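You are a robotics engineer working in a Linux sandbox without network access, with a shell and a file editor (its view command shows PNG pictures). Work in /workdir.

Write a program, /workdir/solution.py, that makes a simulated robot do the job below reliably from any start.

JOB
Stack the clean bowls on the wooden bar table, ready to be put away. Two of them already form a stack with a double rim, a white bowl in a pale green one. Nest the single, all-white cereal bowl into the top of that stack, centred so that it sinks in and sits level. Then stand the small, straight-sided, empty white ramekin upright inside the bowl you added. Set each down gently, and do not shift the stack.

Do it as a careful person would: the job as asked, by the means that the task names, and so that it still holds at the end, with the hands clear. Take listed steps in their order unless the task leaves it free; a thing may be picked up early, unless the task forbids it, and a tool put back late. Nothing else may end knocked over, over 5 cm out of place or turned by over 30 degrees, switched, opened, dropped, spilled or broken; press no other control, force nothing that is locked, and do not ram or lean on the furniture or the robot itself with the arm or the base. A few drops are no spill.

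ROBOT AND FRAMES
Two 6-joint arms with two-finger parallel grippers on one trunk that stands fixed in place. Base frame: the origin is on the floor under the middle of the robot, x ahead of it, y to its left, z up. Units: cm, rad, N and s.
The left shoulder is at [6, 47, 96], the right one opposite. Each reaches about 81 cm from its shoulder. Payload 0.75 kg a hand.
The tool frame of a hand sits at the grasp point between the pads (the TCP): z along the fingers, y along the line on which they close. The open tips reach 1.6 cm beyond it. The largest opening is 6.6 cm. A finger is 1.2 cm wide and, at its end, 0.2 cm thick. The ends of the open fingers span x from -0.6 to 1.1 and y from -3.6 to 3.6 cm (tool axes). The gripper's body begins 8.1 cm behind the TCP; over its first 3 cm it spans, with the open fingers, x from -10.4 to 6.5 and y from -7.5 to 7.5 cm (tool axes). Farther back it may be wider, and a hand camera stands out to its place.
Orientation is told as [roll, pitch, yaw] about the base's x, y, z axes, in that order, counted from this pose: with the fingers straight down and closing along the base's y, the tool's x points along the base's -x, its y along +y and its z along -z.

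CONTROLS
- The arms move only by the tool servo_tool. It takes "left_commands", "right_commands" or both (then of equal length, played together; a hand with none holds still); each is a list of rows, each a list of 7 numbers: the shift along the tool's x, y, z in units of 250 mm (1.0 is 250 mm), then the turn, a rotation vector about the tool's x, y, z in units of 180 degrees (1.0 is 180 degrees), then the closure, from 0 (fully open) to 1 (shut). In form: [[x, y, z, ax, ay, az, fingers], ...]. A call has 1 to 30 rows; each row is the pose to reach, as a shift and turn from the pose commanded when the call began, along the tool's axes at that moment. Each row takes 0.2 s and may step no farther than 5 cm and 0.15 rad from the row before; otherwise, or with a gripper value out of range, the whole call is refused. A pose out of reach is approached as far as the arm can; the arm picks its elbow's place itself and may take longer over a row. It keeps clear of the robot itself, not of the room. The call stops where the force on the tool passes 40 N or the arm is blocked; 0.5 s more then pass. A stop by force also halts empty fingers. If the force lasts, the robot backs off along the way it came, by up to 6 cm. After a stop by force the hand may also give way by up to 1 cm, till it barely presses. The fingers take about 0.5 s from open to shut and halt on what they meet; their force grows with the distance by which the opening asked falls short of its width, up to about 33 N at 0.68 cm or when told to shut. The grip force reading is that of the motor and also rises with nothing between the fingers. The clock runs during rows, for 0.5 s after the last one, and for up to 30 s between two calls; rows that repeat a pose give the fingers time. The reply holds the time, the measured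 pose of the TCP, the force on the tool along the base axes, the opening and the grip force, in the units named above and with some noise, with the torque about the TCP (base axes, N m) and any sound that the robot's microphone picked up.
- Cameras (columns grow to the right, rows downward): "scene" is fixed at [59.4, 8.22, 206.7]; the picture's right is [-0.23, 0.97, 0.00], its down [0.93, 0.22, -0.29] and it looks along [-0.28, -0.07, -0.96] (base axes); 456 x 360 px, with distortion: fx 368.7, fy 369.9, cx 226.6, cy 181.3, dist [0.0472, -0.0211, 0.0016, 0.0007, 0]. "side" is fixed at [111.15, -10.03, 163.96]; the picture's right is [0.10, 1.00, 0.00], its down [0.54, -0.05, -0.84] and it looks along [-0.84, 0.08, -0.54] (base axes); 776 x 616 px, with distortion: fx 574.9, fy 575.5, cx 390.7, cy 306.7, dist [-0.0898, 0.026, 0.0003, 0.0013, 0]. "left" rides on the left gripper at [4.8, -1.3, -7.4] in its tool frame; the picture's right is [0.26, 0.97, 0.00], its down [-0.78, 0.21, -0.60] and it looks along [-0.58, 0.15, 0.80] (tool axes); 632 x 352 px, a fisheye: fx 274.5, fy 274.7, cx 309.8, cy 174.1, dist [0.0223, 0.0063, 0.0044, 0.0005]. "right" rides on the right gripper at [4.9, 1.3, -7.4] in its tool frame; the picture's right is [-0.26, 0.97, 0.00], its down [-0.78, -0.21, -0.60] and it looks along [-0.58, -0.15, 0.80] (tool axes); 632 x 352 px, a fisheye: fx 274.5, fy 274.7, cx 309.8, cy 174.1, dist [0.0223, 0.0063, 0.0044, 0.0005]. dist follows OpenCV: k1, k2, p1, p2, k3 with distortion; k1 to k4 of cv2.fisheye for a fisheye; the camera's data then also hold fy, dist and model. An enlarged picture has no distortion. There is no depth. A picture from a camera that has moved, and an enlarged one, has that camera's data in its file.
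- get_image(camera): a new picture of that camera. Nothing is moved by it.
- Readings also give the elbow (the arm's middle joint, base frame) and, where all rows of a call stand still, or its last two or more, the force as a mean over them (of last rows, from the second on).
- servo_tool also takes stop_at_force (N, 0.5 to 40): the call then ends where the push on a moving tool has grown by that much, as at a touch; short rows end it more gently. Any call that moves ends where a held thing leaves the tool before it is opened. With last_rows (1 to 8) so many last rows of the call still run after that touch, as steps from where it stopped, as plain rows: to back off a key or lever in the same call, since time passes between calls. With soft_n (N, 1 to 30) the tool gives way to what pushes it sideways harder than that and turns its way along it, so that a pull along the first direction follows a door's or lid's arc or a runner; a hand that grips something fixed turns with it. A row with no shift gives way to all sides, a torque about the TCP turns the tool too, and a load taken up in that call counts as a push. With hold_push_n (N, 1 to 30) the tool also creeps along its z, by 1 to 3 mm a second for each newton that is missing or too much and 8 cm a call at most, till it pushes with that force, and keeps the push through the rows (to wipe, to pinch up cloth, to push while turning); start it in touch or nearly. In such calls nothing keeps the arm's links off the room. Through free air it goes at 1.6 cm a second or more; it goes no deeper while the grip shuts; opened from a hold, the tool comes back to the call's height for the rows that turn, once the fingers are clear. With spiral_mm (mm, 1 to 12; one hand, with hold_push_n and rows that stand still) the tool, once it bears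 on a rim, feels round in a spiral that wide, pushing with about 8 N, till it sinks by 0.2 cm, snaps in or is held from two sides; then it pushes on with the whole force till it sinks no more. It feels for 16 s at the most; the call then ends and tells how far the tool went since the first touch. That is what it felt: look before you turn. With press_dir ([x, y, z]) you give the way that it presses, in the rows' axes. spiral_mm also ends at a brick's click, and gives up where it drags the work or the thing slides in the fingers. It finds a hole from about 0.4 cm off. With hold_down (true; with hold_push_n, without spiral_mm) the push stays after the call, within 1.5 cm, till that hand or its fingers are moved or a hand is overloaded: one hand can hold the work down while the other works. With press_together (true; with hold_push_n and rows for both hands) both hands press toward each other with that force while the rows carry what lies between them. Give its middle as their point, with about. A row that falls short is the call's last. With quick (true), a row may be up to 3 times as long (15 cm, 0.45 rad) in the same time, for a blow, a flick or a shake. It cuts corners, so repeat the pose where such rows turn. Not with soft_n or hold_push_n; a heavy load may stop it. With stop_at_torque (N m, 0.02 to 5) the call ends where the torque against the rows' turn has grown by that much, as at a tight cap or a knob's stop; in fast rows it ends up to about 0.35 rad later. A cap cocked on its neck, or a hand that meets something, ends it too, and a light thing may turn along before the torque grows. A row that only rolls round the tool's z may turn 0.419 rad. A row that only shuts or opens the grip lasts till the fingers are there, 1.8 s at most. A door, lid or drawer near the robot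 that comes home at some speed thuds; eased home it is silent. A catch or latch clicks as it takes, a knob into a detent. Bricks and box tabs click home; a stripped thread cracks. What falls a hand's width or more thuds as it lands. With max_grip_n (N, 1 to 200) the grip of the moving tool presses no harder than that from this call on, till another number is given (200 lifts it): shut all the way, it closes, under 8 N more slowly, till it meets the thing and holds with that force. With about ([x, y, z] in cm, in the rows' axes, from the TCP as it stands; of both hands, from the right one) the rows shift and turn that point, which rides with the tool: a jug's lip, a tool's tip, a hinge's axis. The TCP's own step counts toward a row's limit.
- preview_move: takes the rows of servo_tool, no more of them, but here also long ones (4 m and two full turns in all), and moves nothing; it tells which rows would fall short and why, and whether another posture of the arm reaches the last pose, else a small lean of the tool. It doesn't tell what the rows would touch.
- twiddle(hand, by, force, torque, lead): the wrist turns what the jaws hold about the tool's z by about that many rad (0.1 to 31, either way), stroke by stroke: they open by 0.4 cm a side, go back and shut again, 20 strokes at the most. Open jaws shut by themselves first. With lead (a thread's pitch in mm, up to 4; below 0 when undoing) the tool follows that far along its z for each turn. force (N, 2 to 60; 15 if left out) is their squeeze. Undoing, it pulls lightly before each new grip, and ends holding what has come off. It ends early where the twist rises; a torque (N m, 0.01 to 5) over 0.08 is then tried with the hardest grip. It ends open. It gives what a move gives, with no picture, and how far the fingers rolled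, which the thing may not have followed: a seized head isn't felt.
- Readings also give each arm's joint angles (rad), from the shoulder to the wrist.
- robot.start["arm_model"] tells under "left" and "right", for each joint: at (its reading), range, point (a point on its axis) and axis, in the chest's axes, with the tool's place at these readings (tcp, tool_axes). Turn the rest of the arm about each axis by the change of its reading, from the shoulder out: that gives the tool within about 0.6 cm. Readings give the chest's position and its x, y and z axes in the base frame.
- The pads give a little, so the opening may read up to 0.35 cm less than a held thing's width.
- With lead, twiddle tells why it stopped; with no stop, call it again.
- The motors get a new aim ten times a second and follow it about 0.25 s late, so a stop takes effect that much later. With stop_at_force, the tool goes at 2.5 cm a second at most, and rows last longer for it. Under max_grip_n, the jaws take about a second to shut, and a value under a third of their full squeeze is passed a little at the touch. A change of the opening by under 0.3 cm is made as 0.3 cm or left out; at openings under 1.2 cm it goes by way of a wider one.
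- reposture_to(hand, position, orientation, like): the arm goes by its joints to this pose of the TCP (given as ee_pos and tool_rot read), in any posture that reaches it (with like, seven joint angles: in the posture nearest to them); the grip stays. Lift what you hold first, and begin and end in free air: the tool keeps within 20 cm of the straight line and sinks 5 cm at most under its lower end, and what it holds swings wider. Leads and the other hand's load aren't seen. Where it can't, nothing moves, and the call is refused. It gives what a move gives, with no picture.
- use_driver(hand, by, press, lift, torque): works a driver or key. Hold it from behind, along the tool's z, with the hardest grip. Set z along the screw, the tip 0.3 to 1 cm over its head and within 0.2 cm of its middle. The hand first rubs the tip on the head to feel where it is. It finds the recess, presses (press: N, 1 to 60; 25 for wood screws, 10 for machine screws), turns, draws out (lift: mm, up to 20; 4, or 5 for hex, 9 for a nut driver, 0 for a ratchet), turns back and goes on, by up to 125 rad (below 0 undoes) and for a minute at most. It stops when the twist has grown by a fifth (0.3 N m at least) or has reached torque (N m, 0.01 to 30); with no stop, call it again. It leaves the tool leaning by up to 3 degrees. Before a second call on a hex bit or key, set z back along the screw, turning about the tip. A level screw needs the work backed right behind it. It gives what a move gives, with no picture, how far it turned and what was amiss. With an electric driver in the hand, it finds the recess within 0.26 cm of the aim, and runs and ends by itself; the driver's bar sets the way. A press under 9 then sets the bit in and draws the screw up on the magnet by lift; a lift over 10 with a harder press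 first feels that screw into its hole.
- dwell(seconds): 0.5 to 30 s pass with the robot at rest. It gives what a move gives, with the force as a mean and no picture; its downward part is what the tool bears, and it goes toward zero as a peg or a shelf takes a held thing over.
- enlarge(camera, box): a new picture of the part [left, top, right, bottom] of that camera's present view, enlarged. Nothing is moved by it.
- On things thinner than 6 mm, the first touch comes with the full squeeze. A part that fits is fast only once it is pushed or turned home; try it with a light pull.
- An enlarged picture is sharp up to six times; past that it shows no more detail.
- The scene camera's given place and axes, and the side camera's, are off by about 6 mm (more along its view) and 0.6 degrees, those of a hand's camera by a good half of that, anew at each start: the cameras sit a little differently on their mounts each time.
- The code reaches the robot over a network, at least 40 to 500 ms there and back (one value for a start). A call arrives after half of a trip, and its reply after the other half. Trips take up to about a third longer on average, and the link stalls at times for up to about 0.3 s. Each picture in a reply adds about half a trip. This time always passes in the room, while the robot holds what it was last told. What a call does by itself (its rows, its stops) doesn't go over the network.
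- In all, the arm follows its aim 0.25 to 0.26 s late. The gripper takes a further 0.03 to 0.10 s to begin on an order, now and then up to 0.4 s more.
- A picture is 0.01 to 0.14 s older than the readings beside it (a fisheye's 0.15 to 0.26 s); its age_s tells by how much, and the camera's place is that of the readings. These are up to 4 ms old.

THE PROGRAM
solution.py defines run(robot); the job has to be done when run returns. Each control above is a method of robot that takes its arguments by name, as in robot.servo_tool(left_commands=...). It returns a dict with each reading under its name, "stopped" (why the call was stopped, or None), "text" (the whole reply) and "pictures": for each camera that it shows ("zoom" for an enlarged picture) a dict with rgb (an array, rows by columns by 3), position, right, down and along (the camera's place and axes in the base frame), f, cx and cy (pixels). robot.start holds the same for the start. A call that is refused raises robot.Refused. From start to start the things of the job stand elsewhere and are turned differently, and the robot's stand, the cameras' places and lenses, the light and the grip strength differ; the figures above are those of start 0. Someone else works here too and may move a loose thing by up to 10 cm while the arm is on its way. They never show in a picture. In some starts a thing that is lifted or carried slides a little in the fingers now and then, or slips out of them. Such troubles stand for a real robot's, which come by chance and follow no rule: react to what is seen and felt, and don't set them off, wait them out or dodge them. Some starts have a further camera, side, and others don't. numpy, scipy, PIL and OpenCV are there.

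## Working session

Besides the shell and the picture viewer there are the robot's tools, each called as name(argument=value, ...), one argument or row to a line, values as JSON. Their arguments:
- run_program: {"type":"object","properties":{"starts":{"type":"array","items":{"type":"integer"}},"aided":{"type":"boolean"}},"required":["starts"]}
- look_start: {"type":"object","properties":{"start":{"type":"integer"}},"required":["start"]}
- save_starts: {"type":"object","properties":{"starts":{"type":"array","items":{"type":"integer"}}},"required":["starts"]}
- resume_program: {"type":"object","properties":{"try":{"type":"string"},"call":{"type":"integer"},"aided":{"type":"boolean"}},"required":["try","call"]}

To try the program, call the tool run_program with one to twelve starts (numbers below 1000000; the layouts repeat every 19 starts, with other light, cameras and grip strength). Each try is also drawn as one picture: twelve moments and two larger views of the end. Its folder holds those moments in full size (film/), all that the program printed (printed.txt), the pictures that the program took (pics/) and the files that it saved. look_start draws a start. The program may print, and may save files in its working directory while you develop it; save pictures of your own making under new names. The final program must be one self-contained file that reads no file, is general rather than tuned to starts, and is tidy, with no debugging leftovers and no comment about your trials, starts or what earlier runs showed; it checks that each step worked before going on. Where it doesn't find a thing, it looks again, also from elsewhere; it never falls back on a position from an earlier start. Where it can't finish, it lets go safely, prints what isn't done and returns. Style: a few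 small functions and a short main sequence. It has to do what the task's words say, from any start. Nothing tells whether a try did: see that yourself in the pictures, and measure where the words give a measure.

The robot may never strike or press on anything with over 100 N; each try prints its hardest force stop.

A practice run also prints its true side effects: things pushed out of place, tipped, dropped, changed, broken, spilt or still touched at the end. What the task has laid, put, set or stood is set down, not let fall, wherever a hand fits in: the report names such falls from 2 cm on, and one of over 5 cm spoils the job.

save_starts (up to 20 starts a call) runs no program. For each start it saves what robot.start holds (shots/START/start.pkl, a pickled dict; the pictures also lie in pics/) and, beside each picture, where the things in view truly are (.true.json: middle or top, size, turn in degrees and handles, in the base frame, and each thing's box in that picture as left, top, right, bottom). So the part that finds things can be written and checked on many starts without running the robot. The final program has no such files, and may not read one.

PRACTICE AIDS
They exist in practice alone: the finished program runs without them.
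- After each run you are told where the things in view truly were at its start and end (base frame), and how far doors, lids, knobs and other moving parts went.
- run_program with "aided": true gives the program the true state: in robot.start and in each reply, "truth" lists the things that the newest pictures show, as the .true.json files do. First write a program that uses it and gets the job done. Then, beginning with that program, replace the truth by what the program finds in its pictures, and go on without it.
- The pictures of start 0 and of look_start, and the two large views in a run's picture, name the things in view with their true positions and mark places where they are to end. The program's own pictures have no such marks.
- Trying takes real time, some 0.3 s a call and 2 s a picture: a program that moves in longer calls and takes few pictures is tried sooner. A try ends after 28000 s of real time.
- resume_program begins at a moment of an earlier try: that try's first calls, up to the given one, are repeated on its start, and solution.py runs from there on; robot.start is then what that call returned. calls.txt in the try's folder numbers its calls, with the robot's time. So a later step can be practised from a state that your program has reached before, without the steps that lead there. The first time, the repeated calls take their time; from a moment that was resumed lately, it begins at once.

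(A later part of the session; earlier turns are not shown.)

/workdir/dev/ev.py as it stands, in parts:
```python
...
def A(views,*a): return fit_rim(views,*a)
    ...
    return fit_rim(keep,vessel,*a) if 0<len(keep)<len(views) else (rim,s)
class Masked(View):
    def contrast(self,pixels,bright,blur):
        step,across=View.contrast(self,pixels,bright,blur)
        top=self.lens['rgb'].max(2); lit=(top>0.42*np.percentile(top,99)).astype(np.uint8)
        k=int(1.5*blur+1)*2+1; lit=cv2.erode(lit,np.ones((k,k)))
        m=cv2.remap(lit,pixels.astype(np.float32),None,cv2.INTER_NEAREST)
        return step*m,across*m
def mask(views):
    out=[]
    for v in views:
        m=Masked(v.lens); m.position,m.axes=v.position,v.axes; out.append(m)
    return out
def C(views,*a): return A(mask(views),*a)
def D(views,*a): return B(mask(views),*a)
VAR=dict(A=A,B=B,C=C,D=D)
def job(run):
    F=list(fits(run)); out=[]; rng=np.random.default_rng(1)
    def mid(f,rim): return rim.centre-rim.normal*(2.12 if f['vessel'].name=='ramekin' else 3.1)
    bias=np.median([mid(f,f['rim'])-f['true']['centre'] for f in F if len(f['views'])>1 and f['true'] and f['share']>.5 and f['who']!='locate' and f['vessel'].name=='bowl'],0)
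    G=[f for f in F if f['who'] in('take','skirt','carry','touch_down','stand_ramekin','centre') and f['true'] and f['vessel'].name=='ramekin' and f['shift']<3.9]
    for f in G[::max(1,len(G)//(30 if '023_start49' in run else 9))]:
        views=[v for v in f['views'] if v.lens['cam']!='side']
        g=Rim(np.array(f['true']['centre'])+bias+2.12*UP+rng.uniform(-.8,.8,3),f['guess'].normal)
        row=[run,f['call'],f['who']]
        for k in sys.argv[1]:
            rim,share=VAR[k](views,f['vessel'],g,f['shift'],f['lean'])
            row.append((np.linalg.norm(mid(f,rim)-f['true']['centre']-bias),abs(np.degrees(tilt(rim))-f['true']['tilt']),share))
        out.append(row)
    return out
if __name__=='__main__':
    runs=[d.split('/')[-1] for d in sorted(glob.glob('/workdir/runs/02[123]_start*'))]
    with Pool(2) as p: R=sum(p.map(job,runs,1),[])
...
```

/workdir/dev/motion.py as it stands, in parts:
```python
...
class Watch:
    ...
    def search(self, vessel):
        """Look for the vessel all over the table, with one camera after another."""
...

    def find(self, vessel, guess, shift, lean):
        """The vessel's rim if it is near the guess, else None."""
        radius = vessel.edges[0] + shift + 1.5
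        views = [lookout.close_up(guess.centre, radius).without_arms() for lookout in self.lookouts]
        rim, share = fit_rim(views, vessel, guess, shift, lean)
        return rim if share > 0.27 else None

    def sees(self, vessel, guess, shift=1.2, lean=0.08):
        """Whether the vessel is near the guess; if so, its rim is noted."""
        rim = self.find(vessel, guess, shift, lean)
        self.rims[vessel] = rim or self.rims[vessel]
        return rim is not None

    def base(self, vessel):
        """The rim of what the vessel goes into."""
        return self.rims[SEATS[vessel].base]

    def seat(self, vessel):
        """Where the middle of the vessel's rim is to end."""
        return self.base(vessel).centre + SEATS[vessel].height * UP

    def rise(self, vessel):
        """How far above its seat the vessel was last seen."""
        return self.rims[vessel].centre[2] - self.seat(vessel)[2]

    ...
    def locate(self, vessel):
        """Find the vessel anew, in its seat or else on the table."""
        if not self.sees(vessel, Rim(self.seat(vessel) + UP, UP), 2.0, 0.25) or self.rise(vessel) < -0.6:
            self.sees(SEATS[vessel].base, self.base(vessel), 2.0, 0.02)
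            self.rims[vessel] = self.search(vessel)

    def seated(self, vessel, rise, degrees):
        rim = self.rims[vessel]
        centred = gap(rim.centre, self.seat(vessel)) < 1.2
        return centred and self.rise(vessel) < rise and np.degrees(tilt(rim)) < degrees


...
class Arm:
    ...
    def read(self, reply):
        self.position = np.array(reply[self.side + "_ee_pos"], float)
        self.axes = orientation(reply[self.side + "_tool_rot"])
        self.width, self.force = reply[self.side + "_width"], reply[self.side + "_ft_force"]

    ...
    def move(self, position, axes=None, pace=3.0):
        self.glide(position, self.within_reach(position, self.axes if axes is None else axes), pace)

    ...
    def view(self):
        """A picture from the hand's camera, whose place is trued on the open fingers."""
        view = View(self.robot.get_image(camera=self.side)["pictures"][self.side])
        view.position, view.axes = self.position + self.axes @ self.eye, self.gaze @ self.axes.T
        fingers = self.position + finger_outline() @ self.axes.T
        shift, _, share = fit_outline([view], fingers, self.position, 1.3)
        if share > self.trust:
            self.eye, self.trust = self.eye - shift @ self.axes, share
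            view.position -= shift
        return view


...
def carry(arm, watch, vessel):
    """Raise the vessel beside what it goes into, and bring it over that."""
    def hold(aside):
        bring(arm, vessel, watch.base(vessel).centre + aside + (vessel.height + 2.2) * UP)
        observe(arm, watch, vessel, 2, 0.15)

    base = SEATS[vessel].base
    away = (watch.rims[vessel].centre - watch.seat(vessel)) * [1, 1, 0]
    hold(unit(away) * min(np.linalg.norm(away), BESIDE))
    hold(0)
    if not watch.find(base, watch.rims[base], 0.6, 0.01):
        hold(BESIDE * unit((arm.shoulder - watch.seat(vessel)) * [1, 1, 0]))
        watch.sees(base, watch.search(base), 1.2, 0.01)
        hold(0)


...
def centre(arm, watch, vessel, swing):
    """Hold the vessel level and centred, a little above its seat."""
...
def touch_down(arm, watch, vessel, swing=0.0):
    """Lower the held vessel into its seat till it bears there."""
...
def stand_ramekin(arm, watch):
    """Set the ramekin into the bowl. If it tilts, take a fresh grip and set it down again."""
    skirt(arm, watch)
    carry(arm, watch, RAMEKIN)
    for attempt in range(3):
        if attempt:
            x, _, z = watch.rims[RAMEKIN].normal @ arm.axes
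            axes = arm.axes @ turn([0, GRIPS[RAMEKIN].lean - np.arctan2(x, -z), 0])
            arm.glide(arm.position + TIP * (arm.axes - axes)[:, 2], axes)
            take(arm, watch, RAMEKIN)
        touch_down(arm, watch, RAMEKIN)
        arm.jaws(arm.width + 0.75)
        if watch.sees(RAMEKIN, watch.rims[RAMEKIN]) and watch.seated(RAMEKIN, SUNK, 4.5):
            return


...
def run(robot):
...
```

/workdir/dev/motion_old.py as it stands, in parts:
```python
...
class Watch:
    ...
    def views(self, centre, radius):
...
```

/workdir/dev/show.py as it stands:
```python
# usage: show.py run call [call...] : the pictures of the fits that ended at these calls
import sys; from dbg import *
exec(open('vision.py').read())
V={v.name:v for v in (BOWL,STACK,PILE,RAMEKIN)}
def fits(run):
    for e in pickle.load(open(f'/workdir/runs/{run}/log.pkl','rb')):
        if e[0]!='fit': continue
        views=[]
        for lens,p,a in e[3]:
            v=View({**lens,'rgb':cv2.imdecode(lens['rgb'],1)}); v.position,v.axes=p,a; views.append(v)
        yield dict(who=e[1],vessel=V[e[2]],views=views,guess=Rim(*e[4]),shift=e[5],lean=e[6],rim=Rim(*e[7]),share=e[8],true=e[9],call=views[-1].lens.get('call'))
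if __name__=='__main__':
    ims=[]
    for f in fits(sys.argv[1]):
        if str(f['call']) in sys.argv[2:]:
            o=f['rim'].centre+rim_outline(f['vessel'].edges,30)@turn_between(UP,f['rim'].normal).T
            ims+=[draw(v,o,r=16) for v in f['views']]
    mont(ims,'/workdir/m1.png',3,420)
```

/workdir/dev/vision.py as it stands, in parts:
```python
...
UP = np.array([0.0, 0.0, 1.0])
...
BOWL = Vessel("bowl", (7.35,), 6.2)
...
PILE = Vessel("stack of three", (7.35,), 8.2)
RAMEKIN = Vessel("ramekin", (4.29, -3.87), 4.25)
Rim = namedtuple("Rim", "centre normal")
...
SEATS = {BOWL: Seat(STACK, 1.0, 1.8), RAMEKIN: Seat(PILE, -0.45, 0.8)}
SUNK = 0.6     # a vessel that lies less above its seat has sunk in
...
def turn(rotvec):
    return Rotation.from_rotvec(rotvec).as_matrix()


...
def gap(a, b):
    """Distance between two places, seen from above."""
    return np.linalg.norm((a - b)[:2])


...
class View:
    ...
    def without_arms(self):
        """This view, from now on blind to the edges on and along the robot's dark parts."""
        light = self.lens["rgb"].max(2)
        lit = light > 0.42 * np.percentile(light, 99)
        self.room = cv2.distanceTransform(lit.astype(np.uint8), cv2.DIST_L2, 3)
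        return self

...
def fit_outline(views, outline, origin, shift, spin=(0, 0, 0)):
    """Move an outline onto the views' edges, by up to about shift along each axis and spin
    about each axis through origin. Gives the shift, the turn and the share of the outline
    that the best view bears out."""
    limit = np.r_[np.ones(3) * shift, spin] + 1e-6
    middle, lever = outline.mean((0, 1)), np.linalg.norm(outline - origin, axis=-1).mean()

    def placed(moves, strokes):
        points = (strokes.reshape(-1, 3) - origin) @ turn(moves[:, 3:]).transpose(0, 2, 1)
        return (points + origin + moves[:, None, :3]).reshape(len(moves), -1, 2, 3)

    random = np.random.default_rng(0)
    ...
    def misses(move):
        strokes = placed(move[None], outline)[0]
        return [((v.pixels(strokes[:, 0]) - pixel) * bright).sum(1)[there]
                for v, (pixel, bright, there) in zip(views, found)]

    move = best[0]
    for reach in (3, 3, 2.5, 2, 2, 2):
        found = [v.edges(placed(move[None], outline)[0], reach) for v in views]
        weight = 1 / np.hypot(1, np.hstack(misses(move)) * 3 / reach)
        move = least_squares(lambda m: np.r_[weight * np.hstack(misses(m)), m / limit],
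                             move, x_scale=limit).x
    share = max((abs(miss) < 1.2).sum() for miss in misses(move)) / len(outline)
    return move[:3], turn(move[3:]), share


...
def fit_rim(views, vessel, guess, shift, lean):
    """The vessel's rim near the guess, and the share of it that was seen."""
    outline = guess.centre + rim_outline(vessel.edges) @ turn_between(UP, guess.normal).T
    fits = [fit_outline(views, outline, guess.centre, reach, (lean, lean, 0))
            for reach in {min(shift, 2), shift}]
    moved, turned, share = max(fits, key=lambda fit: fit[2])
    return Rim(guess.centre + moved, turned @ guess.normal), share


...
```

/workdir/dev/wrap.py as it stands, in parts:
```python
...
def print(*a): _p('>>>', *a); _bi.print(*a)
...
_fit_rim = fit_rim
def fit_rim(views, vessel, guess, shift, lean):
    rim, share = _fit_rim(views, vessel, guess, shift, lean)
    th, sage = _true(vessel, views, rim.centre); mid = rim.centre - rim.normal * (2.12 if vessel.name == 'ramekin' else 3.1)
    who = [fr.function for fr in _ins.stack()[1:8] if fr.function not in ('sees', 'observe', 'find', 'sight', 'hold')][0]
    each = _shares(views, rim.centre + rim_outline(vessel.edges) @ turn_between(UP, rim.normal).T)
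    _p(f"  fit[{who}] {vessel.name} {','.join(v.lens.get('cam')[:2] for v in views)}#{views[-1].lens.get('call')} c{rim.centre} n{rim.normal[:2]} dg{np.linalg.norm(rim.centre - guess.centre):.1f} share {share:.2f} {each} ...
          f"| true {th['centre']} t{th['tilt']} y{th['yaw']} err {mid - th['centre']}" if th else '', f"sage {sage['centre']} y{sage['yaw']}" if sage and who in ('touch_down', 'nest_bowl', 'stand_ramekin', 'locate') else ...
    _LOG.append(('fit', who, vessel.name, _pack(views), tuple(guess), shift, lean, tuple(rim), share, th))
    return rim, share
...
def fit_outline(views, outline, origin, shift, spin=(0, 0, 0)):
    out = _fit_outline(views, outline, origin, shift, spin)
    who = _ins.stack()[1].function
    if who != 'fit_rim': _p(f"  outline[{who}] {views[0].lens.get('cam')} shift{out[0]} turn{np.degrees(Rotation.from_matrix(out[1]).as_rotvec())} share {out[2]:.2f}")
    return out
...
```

```bash
cd /workdir/dev; f(){ grep "fit\[" ../runs/024_start$1/trace.txt | awk -v a=$2 -v b=$3 '{match($0,/#[0-9]+/); n=substr($0,RSTART+1,RLENGTH-1)+0; if(n>=a&&n<=b)print}' | sed -E 's/ramekin sc,ri//; s/ sage.*//; s/  +/ /g; s/share [0-9.]+//' | cut -c1-150; }; f 49 158 212; echo; f 56 308 357; python3 show.py 024_start56 354; cp ../m1.png ../m2.png; python3 show.py 024_start49 209; python3 -c "
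from PIL import Image
a,b=Image.open('../m1.png'),Image.open('../m2.png'); m=Image.new('RGB',(840,840)); m.paste(a,(0,0)); m.paste(b,(0,420)); m.save('../m1.png')"
```

```text
 fit[stand_ramekin] #160 c[ 45.6 12.23 107.27] n[-0.01 0.08] dg0.5  [0. 0.55] | true [45.7, 11.9, 105.5] t5 y103.0 err [-0.06 0.16 -0.34]
 fit[take] #170 c[ 44.9 11.76 110.47] n[-0.07 0.1 ] dg1.1  [0.17 0.6 ] | true [45.5, 11.9, 108.2] t6 y94.0 err [-0.45 -0.35 0.17] 
 fit[centre] #173 c[ 45.13 12.46 112.86] n[-0.03 0.02] dg0.5  [0. 0.6] | true [45.5, 12.5, 110.9] t1 y94.0 err [-0.3 -0.08 -0.16] 
 fit[centre] #176 c[ 45.55 11.66 109.67] n[-0.01 0. ] dg0.1  [0. 0.58] | true [45.8, 11.6, 107.8] t1 y94.0 err [-0.24 0.05 -0.25] 
 fit[centre] #179 c[ 44.71 10.44 110.8 ] n[0. 0.03] dg1.8  [0.07 0.56] | true [45.7, 11.5, 107.7] t1 y94.0 err [-0.99 -1.12 0.98] 
 fit[centre] #182 c[ 44.98 11.09 109.62] n[0.01 0.01] dg0.5  [0.03 0.56] | true [46.1, 12.5, 106.1] t1 y94.0 err [-1.14 -1.43 1.4 ] 
 fit[centre] #185 c[ 44.45 10.23 110.68] n[0.02 0.03] dg1.5  [0.06 0.45] | true [46.2, 12.5, 106.2] t1 y93.0 err [-1.79 -2.32 2.37] 
 fit[centre] #188 c[ 45.54 11.5 110.67] n[-0.02 0.02] dg0.1  [0.08 0.47] | true [47.3, 13.8, 106.2] t1 y92.0 err [-1.73 -2.35 2.35] 
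 fit[centre] #191 c[ 45.41 11.46 110.66] n[-0.03 0.02] dg0.2  [0.08 0.47] | true [47.3, 13.8, 106.2] t2 y91.0 err [-1.81 -2.38 2.35] 
 fit[centre] #194 c[ 45.32 11.48 110.74] n[-0.03 0.02] dg0.2  [0.08 0.44] | true [47.2, 13.9, 106.1] t3 y91.0 err [-1.82 -2.47 2.52] 
 fit[touch_down] #209 c[ 45.01 11.61 110.61] n[-0.12 0. ] dg0.7  [0.09 0.43] | true [47.2, 14.3, 105.8] t9 y93.0 err [-1.93 -2.69 2.7 ]
 fit[centre] #212 c[ 45.19 12.19 110.51] n[ 0.03 -0.01] dg0.5  [0.06 0.44] | true [47.0, 14.8, 105.8] t3 y93.0 err [-1.87 -2.59 2.59] 

 fit[skirt] #308 c[ 41.75 25.95 107.51] n[-0.01 0.01] dg0.4  [0.08 0.5 ] | true [43.5, 26.4, 105.3] t1 y-52.0 err [-1.72 -0.48 0.09] 
 fit[skirt] #311 c[ 48.59 27.38 106.57] n[0.01 0. ] dg0.5  [0.13 0.48] | true [50.2, 27.7, 104.3] t2 y-47.0 err [-1.63 -0.33 0.15] 
 fit[carry] #314 c[ 49.14 27.89 113.93] n[-0.01 -0.02] dg1.5  [0. 0.53] | true [50.3, 27.0, 112.6] t1 y-48.0 err [-1.15 0.92 -0.79] 
 fit[carry] #317 c[ 49.61 12.49 114.02] n[-0.13 0.06] dg1.1  [0.02 0.53] | true [50.2, 10.6, 113.7] t7 y-62.0 err [-0.31 1.76 -1.78] 
 fit[carry] stack of three sc,ri#319 c[ 49.13 11.82 108.34] n[0.02 0.01] dg0.0  [0.28 0.58] | true [50.8, 12.0, 105.3] t3 y119.0 err [-1.74 -0.22 -0.0
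 fit[centre] #322 c[ 49.6 12.05 111.41] n[-0.06 0.05] dg0.7  [0.02 0.5 ] | true [49.7, 9.8, 111.6] t5 y-62.0 err [ 0.03 2.14 -2.31] 
 fit[centre] #325 c[ 49.39 11.62 109.6 ] n[-0.04 0.04] dg0.3  [0.03 0.42] | true [49.4, 9.5, 110.0] t4 y-62.0 err [ 0.08 2.03 -2.52] 
 fit[centre] #328 c[ 49.25 11.78 109.46] n[-0.04 0.07] dg0.1  [0.03 0.44] | true [49.2, 9.5, 109.9] t5 y-62.0 err [ 0.14 2.14 -2.55] 
 fit[centre] #331 c[ 49.05 11.58 108.96] n[-0.04 0.08] dg0.3  [0.02 0.47] | true [48.9, 9.2, 109.6] t7 y-62.0 err [ 0.24 2.2 -2.75] 
 fit[centre] #334 c[ 49.7 12.48 108.7 ] n[-0.08 0.06] dg0.3  [0.04 0.43] | true [49.5, 10.0, 109.4] t5 y-61.0 err [ 0.37 2.36 -2.81] 
 fit[centre] #337 c[ 49.14 11.9 108.82] n[-0.08 0.05] dg0.3  [0.02 0.45] | true [49.1, 9.6, 109.4] t4 y-61.0 err [ 0.22 2.19 -2.69] 
 fit[touch_down] #354 c[ 49.36 11.64 105.24] n[-0.09 0.04] dg0.5  [0.09 0.4 ] | true [49.1, 9.2, 106.2] t5 y-61.0 err [ 0.45 2.36 -3.07]
 fit[stand_ramekin] #357 c[ 49.54 12.12 105.35] n[-0.07 0.09] dg0.5  [0.08 0.47] | true [49.2, 9.5, 106.3] t7 y-61.0 err [ 0.48 2.43 -3.06]
```

View /workdir/m1.png

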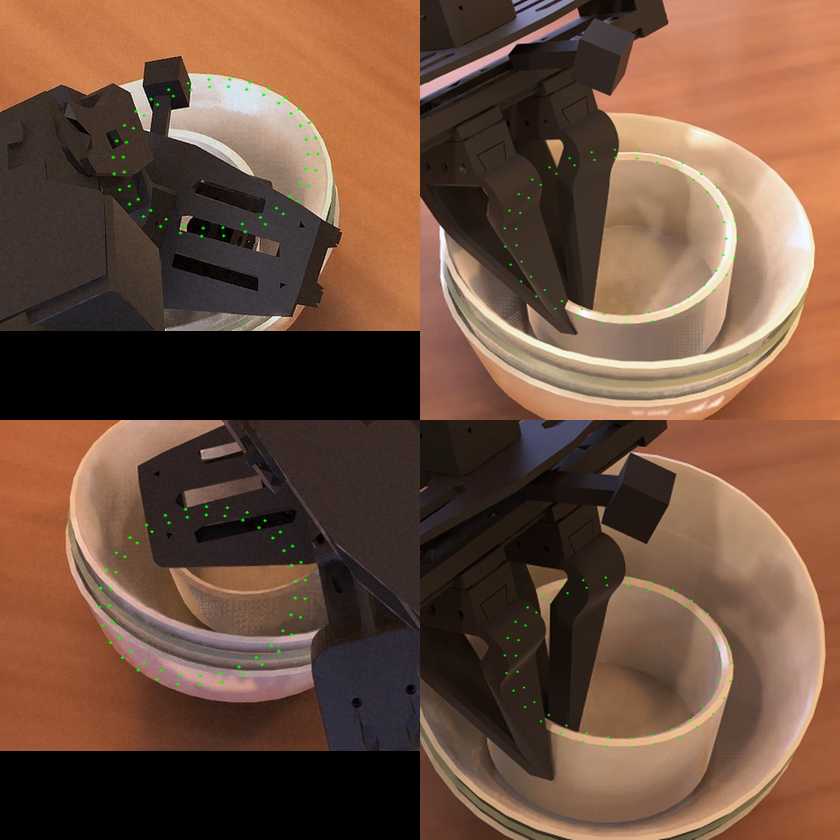

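```bash
cd /workdir/dev; python3 - <<'E'
s=open('ev.py').read()
a=s.index('class Masked'); b=s.index('def C(')
s=s[:a]+'def mask(views): return [v.without_arms() for v in views]\n'+s[b:]
s=s.replace("VAR=dict(A=A,B=B,C=C,D=D)","def R(views,*a): return A(mask(views[-1:]),*a)\nVAR=dict(C=C,D=D,R=R)")
s=s.replace("(30 if '023_start49' in run else 9)","(40 if run[-2:] in('49','56') else 6)").replace("02[123]_start*","02[34]_start*")
s=s.replace("row.append((np.linalg.norm(mid(f,rim)-f['true']['centre']-bias),","row.append((np.linalg.norm(mid(f,rim)-f['true']['centre']-bias),")
open('ev.py','w').write(s)
E
time OMP_NUM_THREADS=1 python3 ev.py CDR;  python3 - <<'E'
import pickle,numpy as np
R=pickle.load(open('/workdir/dev/ev.pkl','rb')); n=0
for r in R:
    e=np.array(r[3:])
    if e[1:,0].max()>0.9: print(r[0],r[1],r[2],' | '.join(f'{a:.1f} t{b:.0f} s{c:.2f}' for a,b,c in e))
E
```

```text
217
C err pct50,75,90,97,100 [0.24 0.34 0.53 1.67 2.91] tilt [0.7 1.6 4.3] share min [0.22 0.3  0.31 0.31]
D err pct50,75,90,97,100 [0.31 0.41 0.51 0.89 1.15] tilt [0.8 1.6 4.3] share min [0.3  0.31 0.31 0.44]
R err pct50,75,90,97,100 [0.35 0.46 0.67 1.   5.5 ] tilt [0.8 1.6 5. ] share min [0.21 0.22 0.44 0.45]
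023_start38 140 take 0.2 t0 s0.59 | 0.2 t0 s0.59 | 1.2 t0 s0.61
023_start38 148 skirt 0.1 t0 s0.53 | 0.1 t0 s0.53 | 1.1 t0 s0.49
023_start49 268 take 0.2 t0 s0.67 | 1.2 t0 s0.73 | 1.2 t0 s0.73
023_start49 277 skirt 0.9 t0 s0.57 | 1.0 t0 s0.57 | 1.0 t0 s0.57
024_start49 115 take 0.2 t1 s0.65 | 1.0 t0 s0.70 | 1.0 t0 s0.70
024_start49 121 skirt 0.2 t0 s0.55 | 1.0 t1 s0.56 | 1.0 t1 s0.56
024_start56 302 skirt 0.3 t0 s0.52 | 0.9 t1 s0.56 | 0.9 t1 s0.56
024_start56 305 skirt 0.4 t1 s0.55 | 0.9 t2 s0.57 | 0.9 t2 s0.57
024_start56 308 skirt 0.3 t0 s0.50 | 0.9 t0 s0.52 | 0.9 t0 s0.52
024_start56 503 take 0.3 t2 s0.31 | 0.3 t2 s0.31 | 5.5 t3 s0.23
024_start56 561 take 0.2 t2 s0.31 | 0.2 t2 s0.31 | 5.4 t5 s0.21
real	7m2.761s
user	13m17.290s
sys	0m20.468s
```

```bash
cd /workdir/dev; f(){ grep -v "outline\[\|hoist n3\|lower n3" ../runs/024_start$1/trace.txt | awk -v a=$2 -v b=$3 '{match($0,/#[0-9]+/); n=substr($0,RSTART+1,RLENGTH-1)+0; if(n>=a&&n<=b)print}' | sed -E 's/ramekin sc,ri//; s/ sage.*//; s/  +/ /g; s/share [0-9.]+//; s/ F\[[^]]*\]//; s/ t[0-9]+\.[0-9] / /; s/ err.*//' | cut -c1-130; }; f 56 452 549
```

```text
 fit[grasp] ramekin le#452 c[ 49.91 11.17 106.94] n[0.04 0.01] dg0.3  [0.61] | true [49.6, 11.2, 105.5] t8 y-72.0
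#453 take n4 d[0. 0. 0.] r0 p[46.12, 10.06, 106.86] w0.62 g4.2 q6 2.592 
#462 take n5 d[ 1.06 0.1 -1.69] r0 p[45.45, 10.16, 110.14] w0.41 g27.8 q6 2.613 
 fit[take] #464 c[ 47.01 10.85 111.09] n[0. 0.3] dg0.6  [0.07 0.57] | true [49.0, 10.6, 108.7] t18 y-80.0
#465 carry n5 d[ 1.59 0.04 -3.19] r14 p[45.01, 10.99, 115.3] w0.39 g27.9 q6 2.667 
 fit[carry] #467 c[ 46.3 11.52 116.11] n[-0.12 0.09] dg0.5  [0.05 0.61] | true [48.5, 11.5, 114.0] t7 y-85.0
#468 carry n5 d[ 0.07 -2.47 1.73] r3 p[47.74, 11.23, 114.24] w0.39 g27.7 q6 2.653 
 fit[carry] #470 c[ 49.12 12. 115.14] n[-0.14 0.12] dg0.2  [0.06 0.61] | true [51.3, 11.9, 113.0] t9 y-83.0
 fit[carry] stack of three sc,ri#472 c[ 48.05 11.36 107.87] n[-0.01 0. ] dg1.3  [0.07 0.48] | true [49.8, 11.4, 105.1] t0 y121.0
#473 centre n5 d[-1.46 0.63 3.15] r6 p[47.92, 11.04, 111.11] w0.39 g28.0 q6 2.663 
 fit[centre] #475 c[ 49.39 11.74 111.82] n[-0.07 0.07] dg0.1  [0.06 0.57] | true [51.4, 11.8, 109.6] t5 y-82.0
#476 centre n4 d[-1.03 0.46 1.98] r5 p[47.62, 11.13, 108.75] w0.39 g28.1 q6 2.67 
 fit[centre] #478 c[ 49.11 11.75 109.29] n[-0.01 0.01] dg0.1  [0.08 0.53] | true [51.0, 11.9, 107.0] t1 y-83.0
 fit[touch_down] #490 c[ 48.68 11.1 108.02] n[-0.19 -0.02] dg0.8  [0.13 0.57] | true [50.8, 11.4, 105.8] t10 y-84.0
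#491 stand_ramekin n1 d[0. 0. 0.] r0 p[47.27, 10.73, 106.79] w1.22 g1.5 q6 2.66 
 fit[stand_ramekin] #493 c[ 48.36 11.08 107.84] n[-0.25 -0.04] dg0.4  [0.11 0.57] | true [50.7, 11.4, 105.6] t14 y-86.0
#494 stand_ramekin n6 d[-0.59 -0. 0.11] r22 p[47.07, 10.71, 106.05] w1.25 g1.2 q6 2.443 
#495 take n4 d[0. 0. 0.] r0 p[47.14, 10.93, 106.2] w0.6 g22.3 q6 2.421 
#501 take n5 d[ 1.26 -0.14 -1.55] r0 p[47.14, 11.7, 108.51] w0.38 g27.4 q6 2.459 
 fit[take] #503 c[ 49.01 13.16 110.24] n[-0.24 0.3 ] dg1.4  [0.31 0.24] | true [51.0, 12.8, 108.4] t25 y-83.0
#504 centre n5 d[ 1.46 0.52 -0.7 ] r19 p[46.59, 11.12, 111.76] w0.38 g28.4 q6 2.688 
 fit[centre] #506 c[ 47.84 12.15 112.97] n[-0.04 0.16] dg1.0  [0.05 0.57] | true [49.8, 12.0, 110.8] t9 y-82.0
#507 centre n5 d[-0.77 -1.07 3.54] r6 p[47.89, 10.96, 108.29] w0.38 g27.8 q6 2.681 
 fit[centre] #509 c[ 49.2 11.92 109.51] n[-0.06 0.05] dg0.2  [0.07 0.54] | true [51.1, 12.0, 107.3] t3 y-83.0
#510 centre n3 d[-0.01 0.15 -0.04] r1 p[47.94, 10.86, 107.99] w0.38 g27.9 q6 2.679 
 fit[centre] #512 c[ 49.26 11.74 109.3 ] n[-0.06 0.05] dg0.1  [0.1 0.52] | true [51.2, 11.9, 107.0] t4 y-83.0
#513 centre n3 d[-0.14 0.12 -0.31] r0 p[47.86, 10.81, 107.79] w0.38 g28.1 q6 2.677 
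 fit[centre] #515 c[ 49.18 11.71 109.13] n[-0.06 0.05] dg0.0  [0.1 0.54] | true [51.1, 11.8, 106.8] t3 y-83.0
#516 centre n3 d[-0.08 0.02 -0.46] r1 p[47.59, 10.84, 107.26] w0.36 g28.0 q6 2.67 
 fit[centre] #518 c[ 48.97 11.64 108.59] n[-0.06 0.05] dg0.1  [0.1 0.52] | true [50.9, 11.8, 106.3] t3 y-84.0
#519 centre n3 d[-0.09 -0.22 -0.01] r0 p[47.59, 10.89, 107.29] w0.36 g27.7 q6 2.665 
 fit[centre] #521 c[ 48.97 11.7 108.63] n[-0.05 0.05] dg0.0  [0.11 0.54] | true [50.9, 11.8, 106.3] t3 y-84.0
#522 centre n3 d[-0.04 -0.19 -0. ] r0 p[47.64, 10.96, 107.37] w0.36 g28.1 q6 2.662 
 fit[centre] #524 c[ 49.03 11.79 108.73] n[-0.06 0.05] dg0.0  [0.11 0.52] | true [50.9, 11.9, 106.4] t3 y-84.0
 fit[touch_down] #546 c[ 48.55 11.42 107.87] n[-0.23 0.03] dg0.7  [0.08 0.53] | true [50.8, 11.6, 105.6] t12 y-86.0
#547 stand_ramekin n1 d[0. 0. 0.] r0 p[47.57, 11.09, 105.71] w1.34 g0.2 q6 2.637 
 fit[stand_ramekin] #549 c[ 48.5 11.44 107.82] n[-0.26 -0.01] dg0.1  [0.08 0.54] | true [50.9, 11.7, 105.5] t14 y-88.0
```

```bash
cd /workdir/dev; grep -v "outline\[\|hoist n3" ../runs/024_start49/trace.txt | awk '/fit\[locate\] ramekin.*#448/{f=1} f{print; n++} n>15{exit}' | sed -E 's/ramekin //; s/  +/ /g; s/share [0-9.]+//; s/ t[0-9]+\.[0-9] / /; s/ q6.*//' | cut -c1-175
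```

```text
 fit[locate] sc,ri#448 c[ 47.75 15.51 107.8 ] n[-0.26 -0.02] dg2.9  [0.89 0.8 ] | true [48.7, 16.0, 105.5] t15 y97.0 err [-0.39 -0.45 0.26] sage [48.2, 15.9, 104.1] y89.0
 swing -20 pitch 0
#449 pick n18 d[-11.34 -25.81 -1.55] r97 p[40.53, 21.52, 118.4] F[-5.4, 5.1, -2.9] w6.55 g0.0
 fit[pick] le#450 c[ 48.71 16. 107.64] n[-0.29 -0.04] dg1.1  [0.82] | true [48.7, 16.0, 105.5] t15 y97.0 err [0.63 0.09 0.12] 
#451 pick n9 d[-1.31 -0.8 9.44] r2 p[44.3, 17.46, 110.87] F[0.8, 0.2, 6.7] w6.55 g0.1
#452 pick n1 d[0. 0. 0.] r0 p[44.29, 17.43, 110.77] F[-1.0, 2.2, 3.1] w1.69 g0.0
 fit[grasp] le#453 c[ 48.2 15.74 107.64] n[-0.3 -0.04] dg0.6  [0.68] | true [48.7, 16.0, 105.5] t15 y97.0 err [ 0.14 -0.18 0.12] 
#454 grasp n4 d[-0.01 0.88 2.44] r1 p[44.38, 16.1, 108.51] F[-2.2, 2.1, 2.7] w1.69 g0.1
 fit[grasp] le#455 c[ 48.15 15.41 107.66] n[-0.28 -0.12] dg0.3  [0.62] | true [48.7, 16.0, 105.5] t15 y97.0 err [ 0.04 -0.33 0.14] 
#456 lower n3 d[-0.12 0.07 0.17] r0 p[44.34, 16.07, 108.4] F[1.0, -0.6, 6.8] w1.69 g0.0
#457 lower n3 d[-0.12 0.07 0.17] r0 p[44.34, 16.06, 108.24] F[1.3, 0.7, 6.8] w1.69 g0.0
#458 lower n3 d[-0.12 0.07 0.17] r0 p[44.32, 16.05, 108.02] F[2.0, -0.3, 7.2] w1.69 g0.1
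#459 lower n3 d[-0.12 0.07 0.17] r0 p[44.35, 16.0, 107.9] F[3.3, -1.6, 9.3] w1.68 g0.0
#460 lower n3 d[-0.12 0.07 0.17] r0 p[44.41, 15.93, 107.87] F[6.0, -2.5, 12.0] w1.67 g0.0
#461 lower n3 d[ 0.14 -0.07 -0.19] r0 p[44.4, 15.92, 107.87] F[0.9, 0.1, 4.5] w1.65 g0.1
 fit[grasp] le#462 c[ 48.25 15.23 107.6 ] n[-0.25 -0.17] dg0.2  [0.56] | true [48.7, 16.0, 105.5] t15 y97.0 err [ 0.07 -0.41 0.08] 
```

```bash
cd /workdir/dev; python3 - <<'E'
def sub(s,a,b,n=1):
    assert s.count(a)==n,(a,s.count(a))
    return s.replace(a,b)
v=open('vision.py').read()
v=sub(v,'''Gives the shift, the turn and the share of the outline
    that the best view bears out."""''','''Gives the shift, the turn and, for each view, the share
    of the outline that it bears out."""''')
v=sub(v,'''    share = max((abs(miss) < 1.2).sum() for miss in misses(move)) / len(outline)
    return move[:3], turn(move[3:]), share
''','''    return move[:3], turn(move[3:]), [(abs(miss) < 1.2).sum() / len(outline) for miss in misses(move)]
''')
v=sub(v,'''and the share of it that was seen."""''','''and the share of it that the best view shows.
    Views that show next to nothing of it are left out."""''')
v=sub(v,'''    moved, turned, share = max(fits, key=lambda fit: fit[2])
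    return Rim(guess.centre + moved, turned @ guess.normal), share
''','''    moved, turned, shares = max(fits, key=lambda fit: max(fit[2]))
    clear = [view for view, share in zip(views, shares) if share > 0.2]
    if 0 < len(clear) < len(views):
        return fit_rim(clear, vessel, guess, shift, lean)
    return Rim(guess.centre + moved, turned @ guess.normal), max(shares)
''')
open('vision.py','w').write(v)
m=open('motion.py').read()
m=sub(m,"shift, _, share = fit_outline([view], fingers","shift, _, (share,) = fit_outline([view], fingers")
m=sub(m,'''    if not watch.find(base, watch.rims[base], 0.6, 0.01):
''','''    below = watch.find(base, watch.rims[base], 0.6, 0.01)
    if below is None or gap(below.centre, watch.seat(vessel)) > 0.7:
''')
m=sub(m,'''        touch_down(arm, watch, RAMEKIN)
''','''        watch.sees(PILE, watch.rims[PILE], 0.8)
        touch_down(arm, watch, RAMEKIN)
''')
m=sub(m,"watch.seated(RAMEKIN, SUNK, 4.5)","watch.seated(RAMEKIN, SUNK, 6)")
m=sub(m,'''        if not self.sees(vessel, Rim(self.seat(vessel) + UP, UP), 2.0, 0.25) or self.rise(vessel) < -0.6:
''','''        seen = self.sees(vessel, Rim(self.seat(vessel) + UP, UP), 2.0, 0.25)
        only_the_stack = vessel is BOWL and self.rise(vessel) < -0.6
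        if not seen or only_the_stack:
''')
open('motion.py','w').write(m)
w=open('wrap.py').read()
w=sub(w,"share {out[2]:.2f}","share {max(out[2]):.2f}")
w=sub(w,"    rim, share = _fit_rim(views, vessel, guess, shift, lean)\n","    rim, share = _fit_rim(views, vessel, guess, shift, lean)\n    if _ins.stack()[1].function == 'fit_rim': return rim, share\n")
open('wrap.py','w').write(w)
E
cat vision.py motion.py wrap.py > ../solution.py; sed -i 's/for v in f\[.views.\] if v.lens\[.cam.\]!=.side.\]/for v in f["views"]]/' ev2.py; time OMP_NUM_THREADS=1 python3 ev2.py take,carry,skirt,locate,touch_down,nest_bowl 023_start38 023_start52 022_start37 021_start35 024_start60| cut -c1-100
```

```text
85 share pct [0.41 0.48 0.55 0.67] old [0.38 0.43 0.53 0.66]
022_start37 121 locate ramekin 2.0 old err 13.9 s0.06 new err 13.9 s0.07
022_start37 168 locate ramekin 2.0 old err 15.4 s0.06 new err 15.5 s0.09
021_start35 38 locate bowl 2.0 old err 21.5 s0.64 new err 21.6 s0.79
024_start60 135 locate ramekin 2.0 old err 15.4 s0.26 new err 16.2 s0.32
real	1m56.700s
user	3m37.441s
sys	0m4.516s
```

```bash
cd /workdir/dev; python3 - <<'E'
def sub(s,a,b,n=1):
    assert s.count(a)==n,(a,s.count(a))
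    return s.replace(a,b)
m=open('motion.py').read()
m=sub(m,'''    def find(self, vessel, guess, shift, lean):
        """The vessel's rim if it is near the guess, else None."""''','''    def find(self, vessel, guess, shift, lean, least=0.27):
        """The vessel's rim if at least that share of it shows near the guess, else None."""''')
m=sub(m,"return rim if share > 0.27 else None","return rim if share > least else None")
m=sub(m,'''        seen = self.sees(vessel, Rim(self.seat(vessel) + UP, UP), 2.0, 0.25)
        only_the_stack = vessel is BOWL and self.rise(vessel) < -0.6
        if not seen or only_the_stack:
            self.sees(SEATS[vessel].base, self.base(vessel), 2.0, 0.02)
            self.rims[vessel] = self.search(vessel)
''','''        rim = self.find(vessel, Rim(self.seat(vessel) + UP, UP), 2.0, 0.25, least=0.5)
        if rim is None or (vessel is BOWL and rim.centre[2] < self.base(BOWL).centre[2] + 0.4):
            self.sees(SEATS[vessel].base, self.base(vessel), 2.0, 0.02)
            rim = self.search(vessel)
        self.rims[vessel] = rim
''')
m=sub(m,'''"""Find the vessel anew, in its seat or else on the table."""''','''"""Find the vessel anew, with the hand away: in its seat or else on the table."""''')
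open('motion.py','w').write(m)
E
cat vision.py motion.py wrap.py > ../solution.py; python3 -c "import sys; sys.path.insert(0,'..'); import solution"; grep -h "fit\[locate\]" ../runs/02[234]*/trace.txt | sed -E 's/.*locate\] (\w+).*share [0-9.]+ \[([^]]*)\].*err \[([^]]*)\].*/\1;\2;\3/' | python3 -c "
import sys,numpy as np
R=[l.strip().split(';') for l in sys.stdin if l.count(';')==2]
print(sorted((round(max(np.array(b.split(),float)[[0,-1]]),2),a[0]) for a,b,c in R if np.linalg.norm(np.array(c.split(),float))<3)[:8])"
```

```text
[(np.float64(0.69), 's'), (np.float64(0.72), 'r'), (np.float64(0.77), 'r'), (np.float64(0.83), 'r'), (np.float64(0.85), 'r'), (np.float64(0.85), 'r'), (np.float64(0.88), 'b'), (np.float64(0.88), 'r')]
```

run_program(
  starts=[49,56,61,62,63,64],
  aided=true,
)

```text
start 49: the program ran to its end; ended at 264 s after 175 calls; force stops 0; side effects: none; picture: runs/025_start49/film.png
truly, at the start (base frame, cm): cereal bowl middle [40.0, -8.0, 103.1], turned 90.0 degrees; pantry bowl top [46.0, 12.0, 100.5], turned 90.0 degrees; ramekin middle [28.0, 13.3, 102.1], turned 80.0 degrees; sage bowl middle [46.0, 12.0, 104.0], turned 90.0 degrees; cereal bowl middle [46.0, 12.0, 103.1], turned 90.0 degrees
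truly, at the end (base frame, cm): cereal bowl middle [45.8, 12.0, 105.1], turned 125.0 degrees; pantry bowl top [45.8, 12.0, 100.5], turned 89.0 degrees; ramekin middle [45.7, 12.0, 105.5], turned 102.0 degrees; sage bowl middle [45.8, 12.0, 104.1], turned 89.0 degrees; cereal bowl middle [45.8, 12.0, 103.1], turned 89.0 degrees
The bowl is nested in the stack, and the ramekin stands in it.

start 56: the program ran to its end; ended at 293 s after 195 calls; force stops 0; side effects: none; picture: runs/025_start56/film.png
truly, at the start (base frame, cm): cereal bowl middle [45.0, -8.0, 103.1], turned 90.0 degrees; pantry bowl top [51.0, 12.0, 100.5], turned 90.0 degrees; ramekin middle [33.5, 6.9, 102.1], turned -78.0 degrees; sage bowl middle [51.0, 12.0, 104.0], turned 90.0 degrees; cereal bowl middle [51.0, 12.0, 103.1], turned 90.0 degrees
truly, at the end (base frame, cm): cereal bowl middle [50.7, 12.1, 105.1], turned 125.0 degrees; pantry bowl top [50.7, 12.1, 100.5], turned 89.0 degrees; ramekin middle [50.7, 12.1, 105.5], turned -63.0 degrees; sage bowl middle [50.7, 12.1, 104.1], turned 89.0 degrees; cereal bowl middle [50.7, 12.1, 103.1], turned 89.0 degrees
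The bowl is nested in the stack, and the ramekin stands in it.

start 61: the program ran to its end; ended at 233 s after 191 calls; force stops 0; side effects: none; picture: runs/025_start61/film.png
truly, at the start (base frame, cm): cereal bowl middle [40.0, -13.0, 103.1], turned 90.0 degrees; pantry bowl top [46.0, 7.0, 100.5], turned 90.0 degrees; ramekin middle [30.4, 3.6, 102.1], turned -171.0 degrees; sage bowl middle [46.0, 7.0, 104.0], turned 90.0 degrees; cereal bowl middle [46.0, 7.0, 103.1], turned 90.0 degrees
truly, at the end (base frame, cm): cereal bowl middle [45.7, 6.9, 105.1], turned 94.0 degrees; pantry bowl top [45.7, 6.9, 100.5], turned 94.0 degrees; ramekin middle [45.6, 6.8, 105.5], turned -157.0 degrees; sage bowl middle [45.7, 6.9, 104.1], turned 94.0 degrees
The bowl is nested in the stack, and the ramekin stands in it.

start 62: the program ran to its end; ended at 472 s after 402 calls; force stops 0; side effects: none; picture: runs/025_start62/film.png
truly, at the start (base frame, cm): cereal bowl middle [50.0, -3.0, 103.1], turned 90.0 degrees; pantry bowl top [56.0, 17.0, 100.5], turned 90.0 degrees; ramekin middle [39.5, 14.0, 102.1], turned 0.0 degrees; sage bowl middle [56.0, 17.0, 104.0], turned 90.0 degrees; cereal bowl middle [56.0, 17.0, 103.1], turned 90.0 degrees
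truly, at the end (base frame, cm): cereal bowl middle [55.5, 17.1, 105.1], turned 125.0 degrees; ramekin middle [55.7, 16.9, 105.5], turned 13.0 degrees; sage bowl middle [55.6, 17.1, 104.1], turned 89.0 degrees; cereal bowl middle [55.6, 17.1, 103.1], turned 89.0 degrees
Looking again: the bowl is no longer where it was.
The bowl is nested in the stack, and the ramekin stands in it.

start 63: the program ran to its end; ended at 234 s after 173 calls; force stops 0; side effects: none; picture: runs/025_start63/film.png
truly, at the start (base frame, cm): cereal bowl middle [31.9, -1.8, 103.1], turned -114.0 degrees; pantry bowl top [46.0, 17.0, 100.5], turned 90.0 degrees; ramekin middle [29.3, 22.0, 102.1], turned -13.0 degrees; sage bowl middle [46.0, 17.0, 104.0], turned 90.0 degrees; cereal bowl middle [46.0, 17.0, 103.1], turned 90.0 degrees
truly, at the end (base frame, cm): cereal bowl middle [45.8, 17.2, 105.1], turned -90.0 degrees; pantry bowl top [45.8, 17.2, 100.5], turned 90.0 degrees; ramekin middle [45.8, 17.0, 105.5], turned 4.0 degrees; sage bowl middle [45.8, 17.2, 104.1], turned 90.0 degrees; cereal bowl middle [45.8, 17.2, 103.1], turned 90.0 degrees
The bowl is nested in the stack, and the ramekin stands in it.

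start 64: the program ran to its end; ended at 410 s after 326 calls; force stops 0; side effects: none; picture: runs/025_start64/film.png
truly, at the start (base frame, cm): cereal bowl middle [32.4, -10.1, 103.1], turned 20.0 degrees; pantry bowl top [46.0, 12.0, 100.5], turned 90.0 degrees; ramekin middle [29.3, 16.9, 102.1], turned -131.0 degrees; sage bowl middle [46.0, 12.0, 104.0], turned 90.0 degrees; cereal bowl middle [46.0, 12.0, 103.1], turned 90.0 degrees
truly, at the end (base frame, cm): cereal bowl middle [45.9, 11.9, 105.2], turned 50.0 degrees; pantry bowl top [46.0, 11.8, 100.5], turned 86.0 degrees; ramekin middle [45.9, 11.8, 105.6], turned -121.0 degrees; sage bowl middle [46.0, 11.8, 104.1], turned 86.0 degrees; cereal bowl middle [46.0, 11.8, 103.1], turned 86.0 degrees
Looking again: the bowl is no longer where it was.
The bowl is nested in the stack, and the ramekin stands in it.
```

```bash
cd /workdir/dev; cp vision.py vision_025.py; cp motion.py motion_025.py; python3 summ.py 025 | grep -v "NOSIDE\|Looking" | awk '/^==/{p=($2~/62|64/); print; next} p||/loc r/' | cut -c1-80
```

```text
== 025_start49 t263.8 grip 22.0
 loc r#174 z7.8 t3 s.90 | z5.5 t3 y102 [45.8,12.0]y89
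== 025_start56 t292.6 grip 28.6
 loc r#194 z7.8 t2 s.92 | z5.5 t2 y-63 [50.7,12.1]y89
== 025_start61 t233.2 grip 25.6
 loc r#190 z7.8 t2 s.95 | z5.5 t3 y-157 [45.7,6.9]y94
== 025_start62 t471.6 grip 25.8
 loc b#32 z6.8 t4 s.69 | z3.1 t0 y102 [56.0,17.0,104.0]y90
 loc s#34 z7.1 t1 s.81 | z4.0 t0 y90 [56.0,17.0,104.0]y90
 tou b#98 z9.2 t2 s.80 | z6.2 t1 y116 [55.9,17.1,104.2]y90
 nes b#106 z8.8 t4 s.85 | z5.7 t4 y121 [55.7,17.3]y91
 tou b#147 z8.9 t2 s.81 | z5.9 t1 y142 [55.9,17.2]y93
 tou b#178 z8.9 t2 s.81 | z5.8 t1 y117 [55.9,17.2]y93
 tou b#211 z8.7 t1 s.81 | z5.7 t1 y135 [56.0,17.2]y95
 tou b#236 z8.8 t1 s.81 | z5.7 t0 y123 [56.0,17.1]y94
 tou b#279 z8.6 t3 s.80 | z5.6 t2 y129 [55.9,17.1]y93
 loc b#298 z8.4 t4 s.93 | z5.3 t4 y128 [55.7,17.2]y92
 sta s#345 z8.4 t4 s.68 | z5.3 t4 y128 [55.7,17.2]y92
 tou r#381 z7.9 t3 s.55 | z5.6 t3 y14 [55.7,17.2]y92
 sta r#384 z7.9 t5 s.50 | z5.6 t4 y14 [55.6,17.2]y92
 loc r#401 z7.7 t8 s.97 | z5.5 t8 y13 [55.6,17.1]y89
== 025_start63 t234.4 grip 33.6
 loc r#172 z7.8 t5 s.98 | z5.5 t5 y4 [45.8,17.2]y90
== 025_start64 t410.0 grip 32.6
 loc b#33 z7.3 t1 s.78 | z3.1 t0 y20 [46.0,12.0,104.0]y90
 loc s#35 z7.2 t1 s.89 | z4.0 t0 y90 [46.0,12.0,104.0]y90
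 tou b#95 z9.5 t1 s.75 | z6.3 t0 y39 [46.0,12.0]y90
 nes b#102 z9.1 t3 s.77 | z5.9 t4 y41 [45.8,12.1]y90
 tou b#154 z9.0 t2 s.80 | z5.9 t1 y59 [45.9,11.9,104.2]y88
 tou b#180 z9.0 t2 s.82 | z5.8 t1 y34 [45.9,12.0]y86
 tou b#204 z8.6 t2 s.74 | z5.4 t1 y52 [46.2,11.8]y88
 loc b#224 z8.4 t3 s.95 | z5.3 t3 y51 [46.1,11.9]y87
 sta s#282 z8.4 t2 s.68 | z5.3 t3 y51 [46.1,11.9]y87
 tou r#308 z7.7 t1 s.58 | z5.7 t1 y-120 [46.0,11.8]y87
 sta r#311 z7.6 t0 s.56 | z5.6 t1 y-120 [46.0,11.8]y86
 loc r#325 z7.9 t1 s.83 | z5.6 t1 y-121 [46.0,11.8]y86
```

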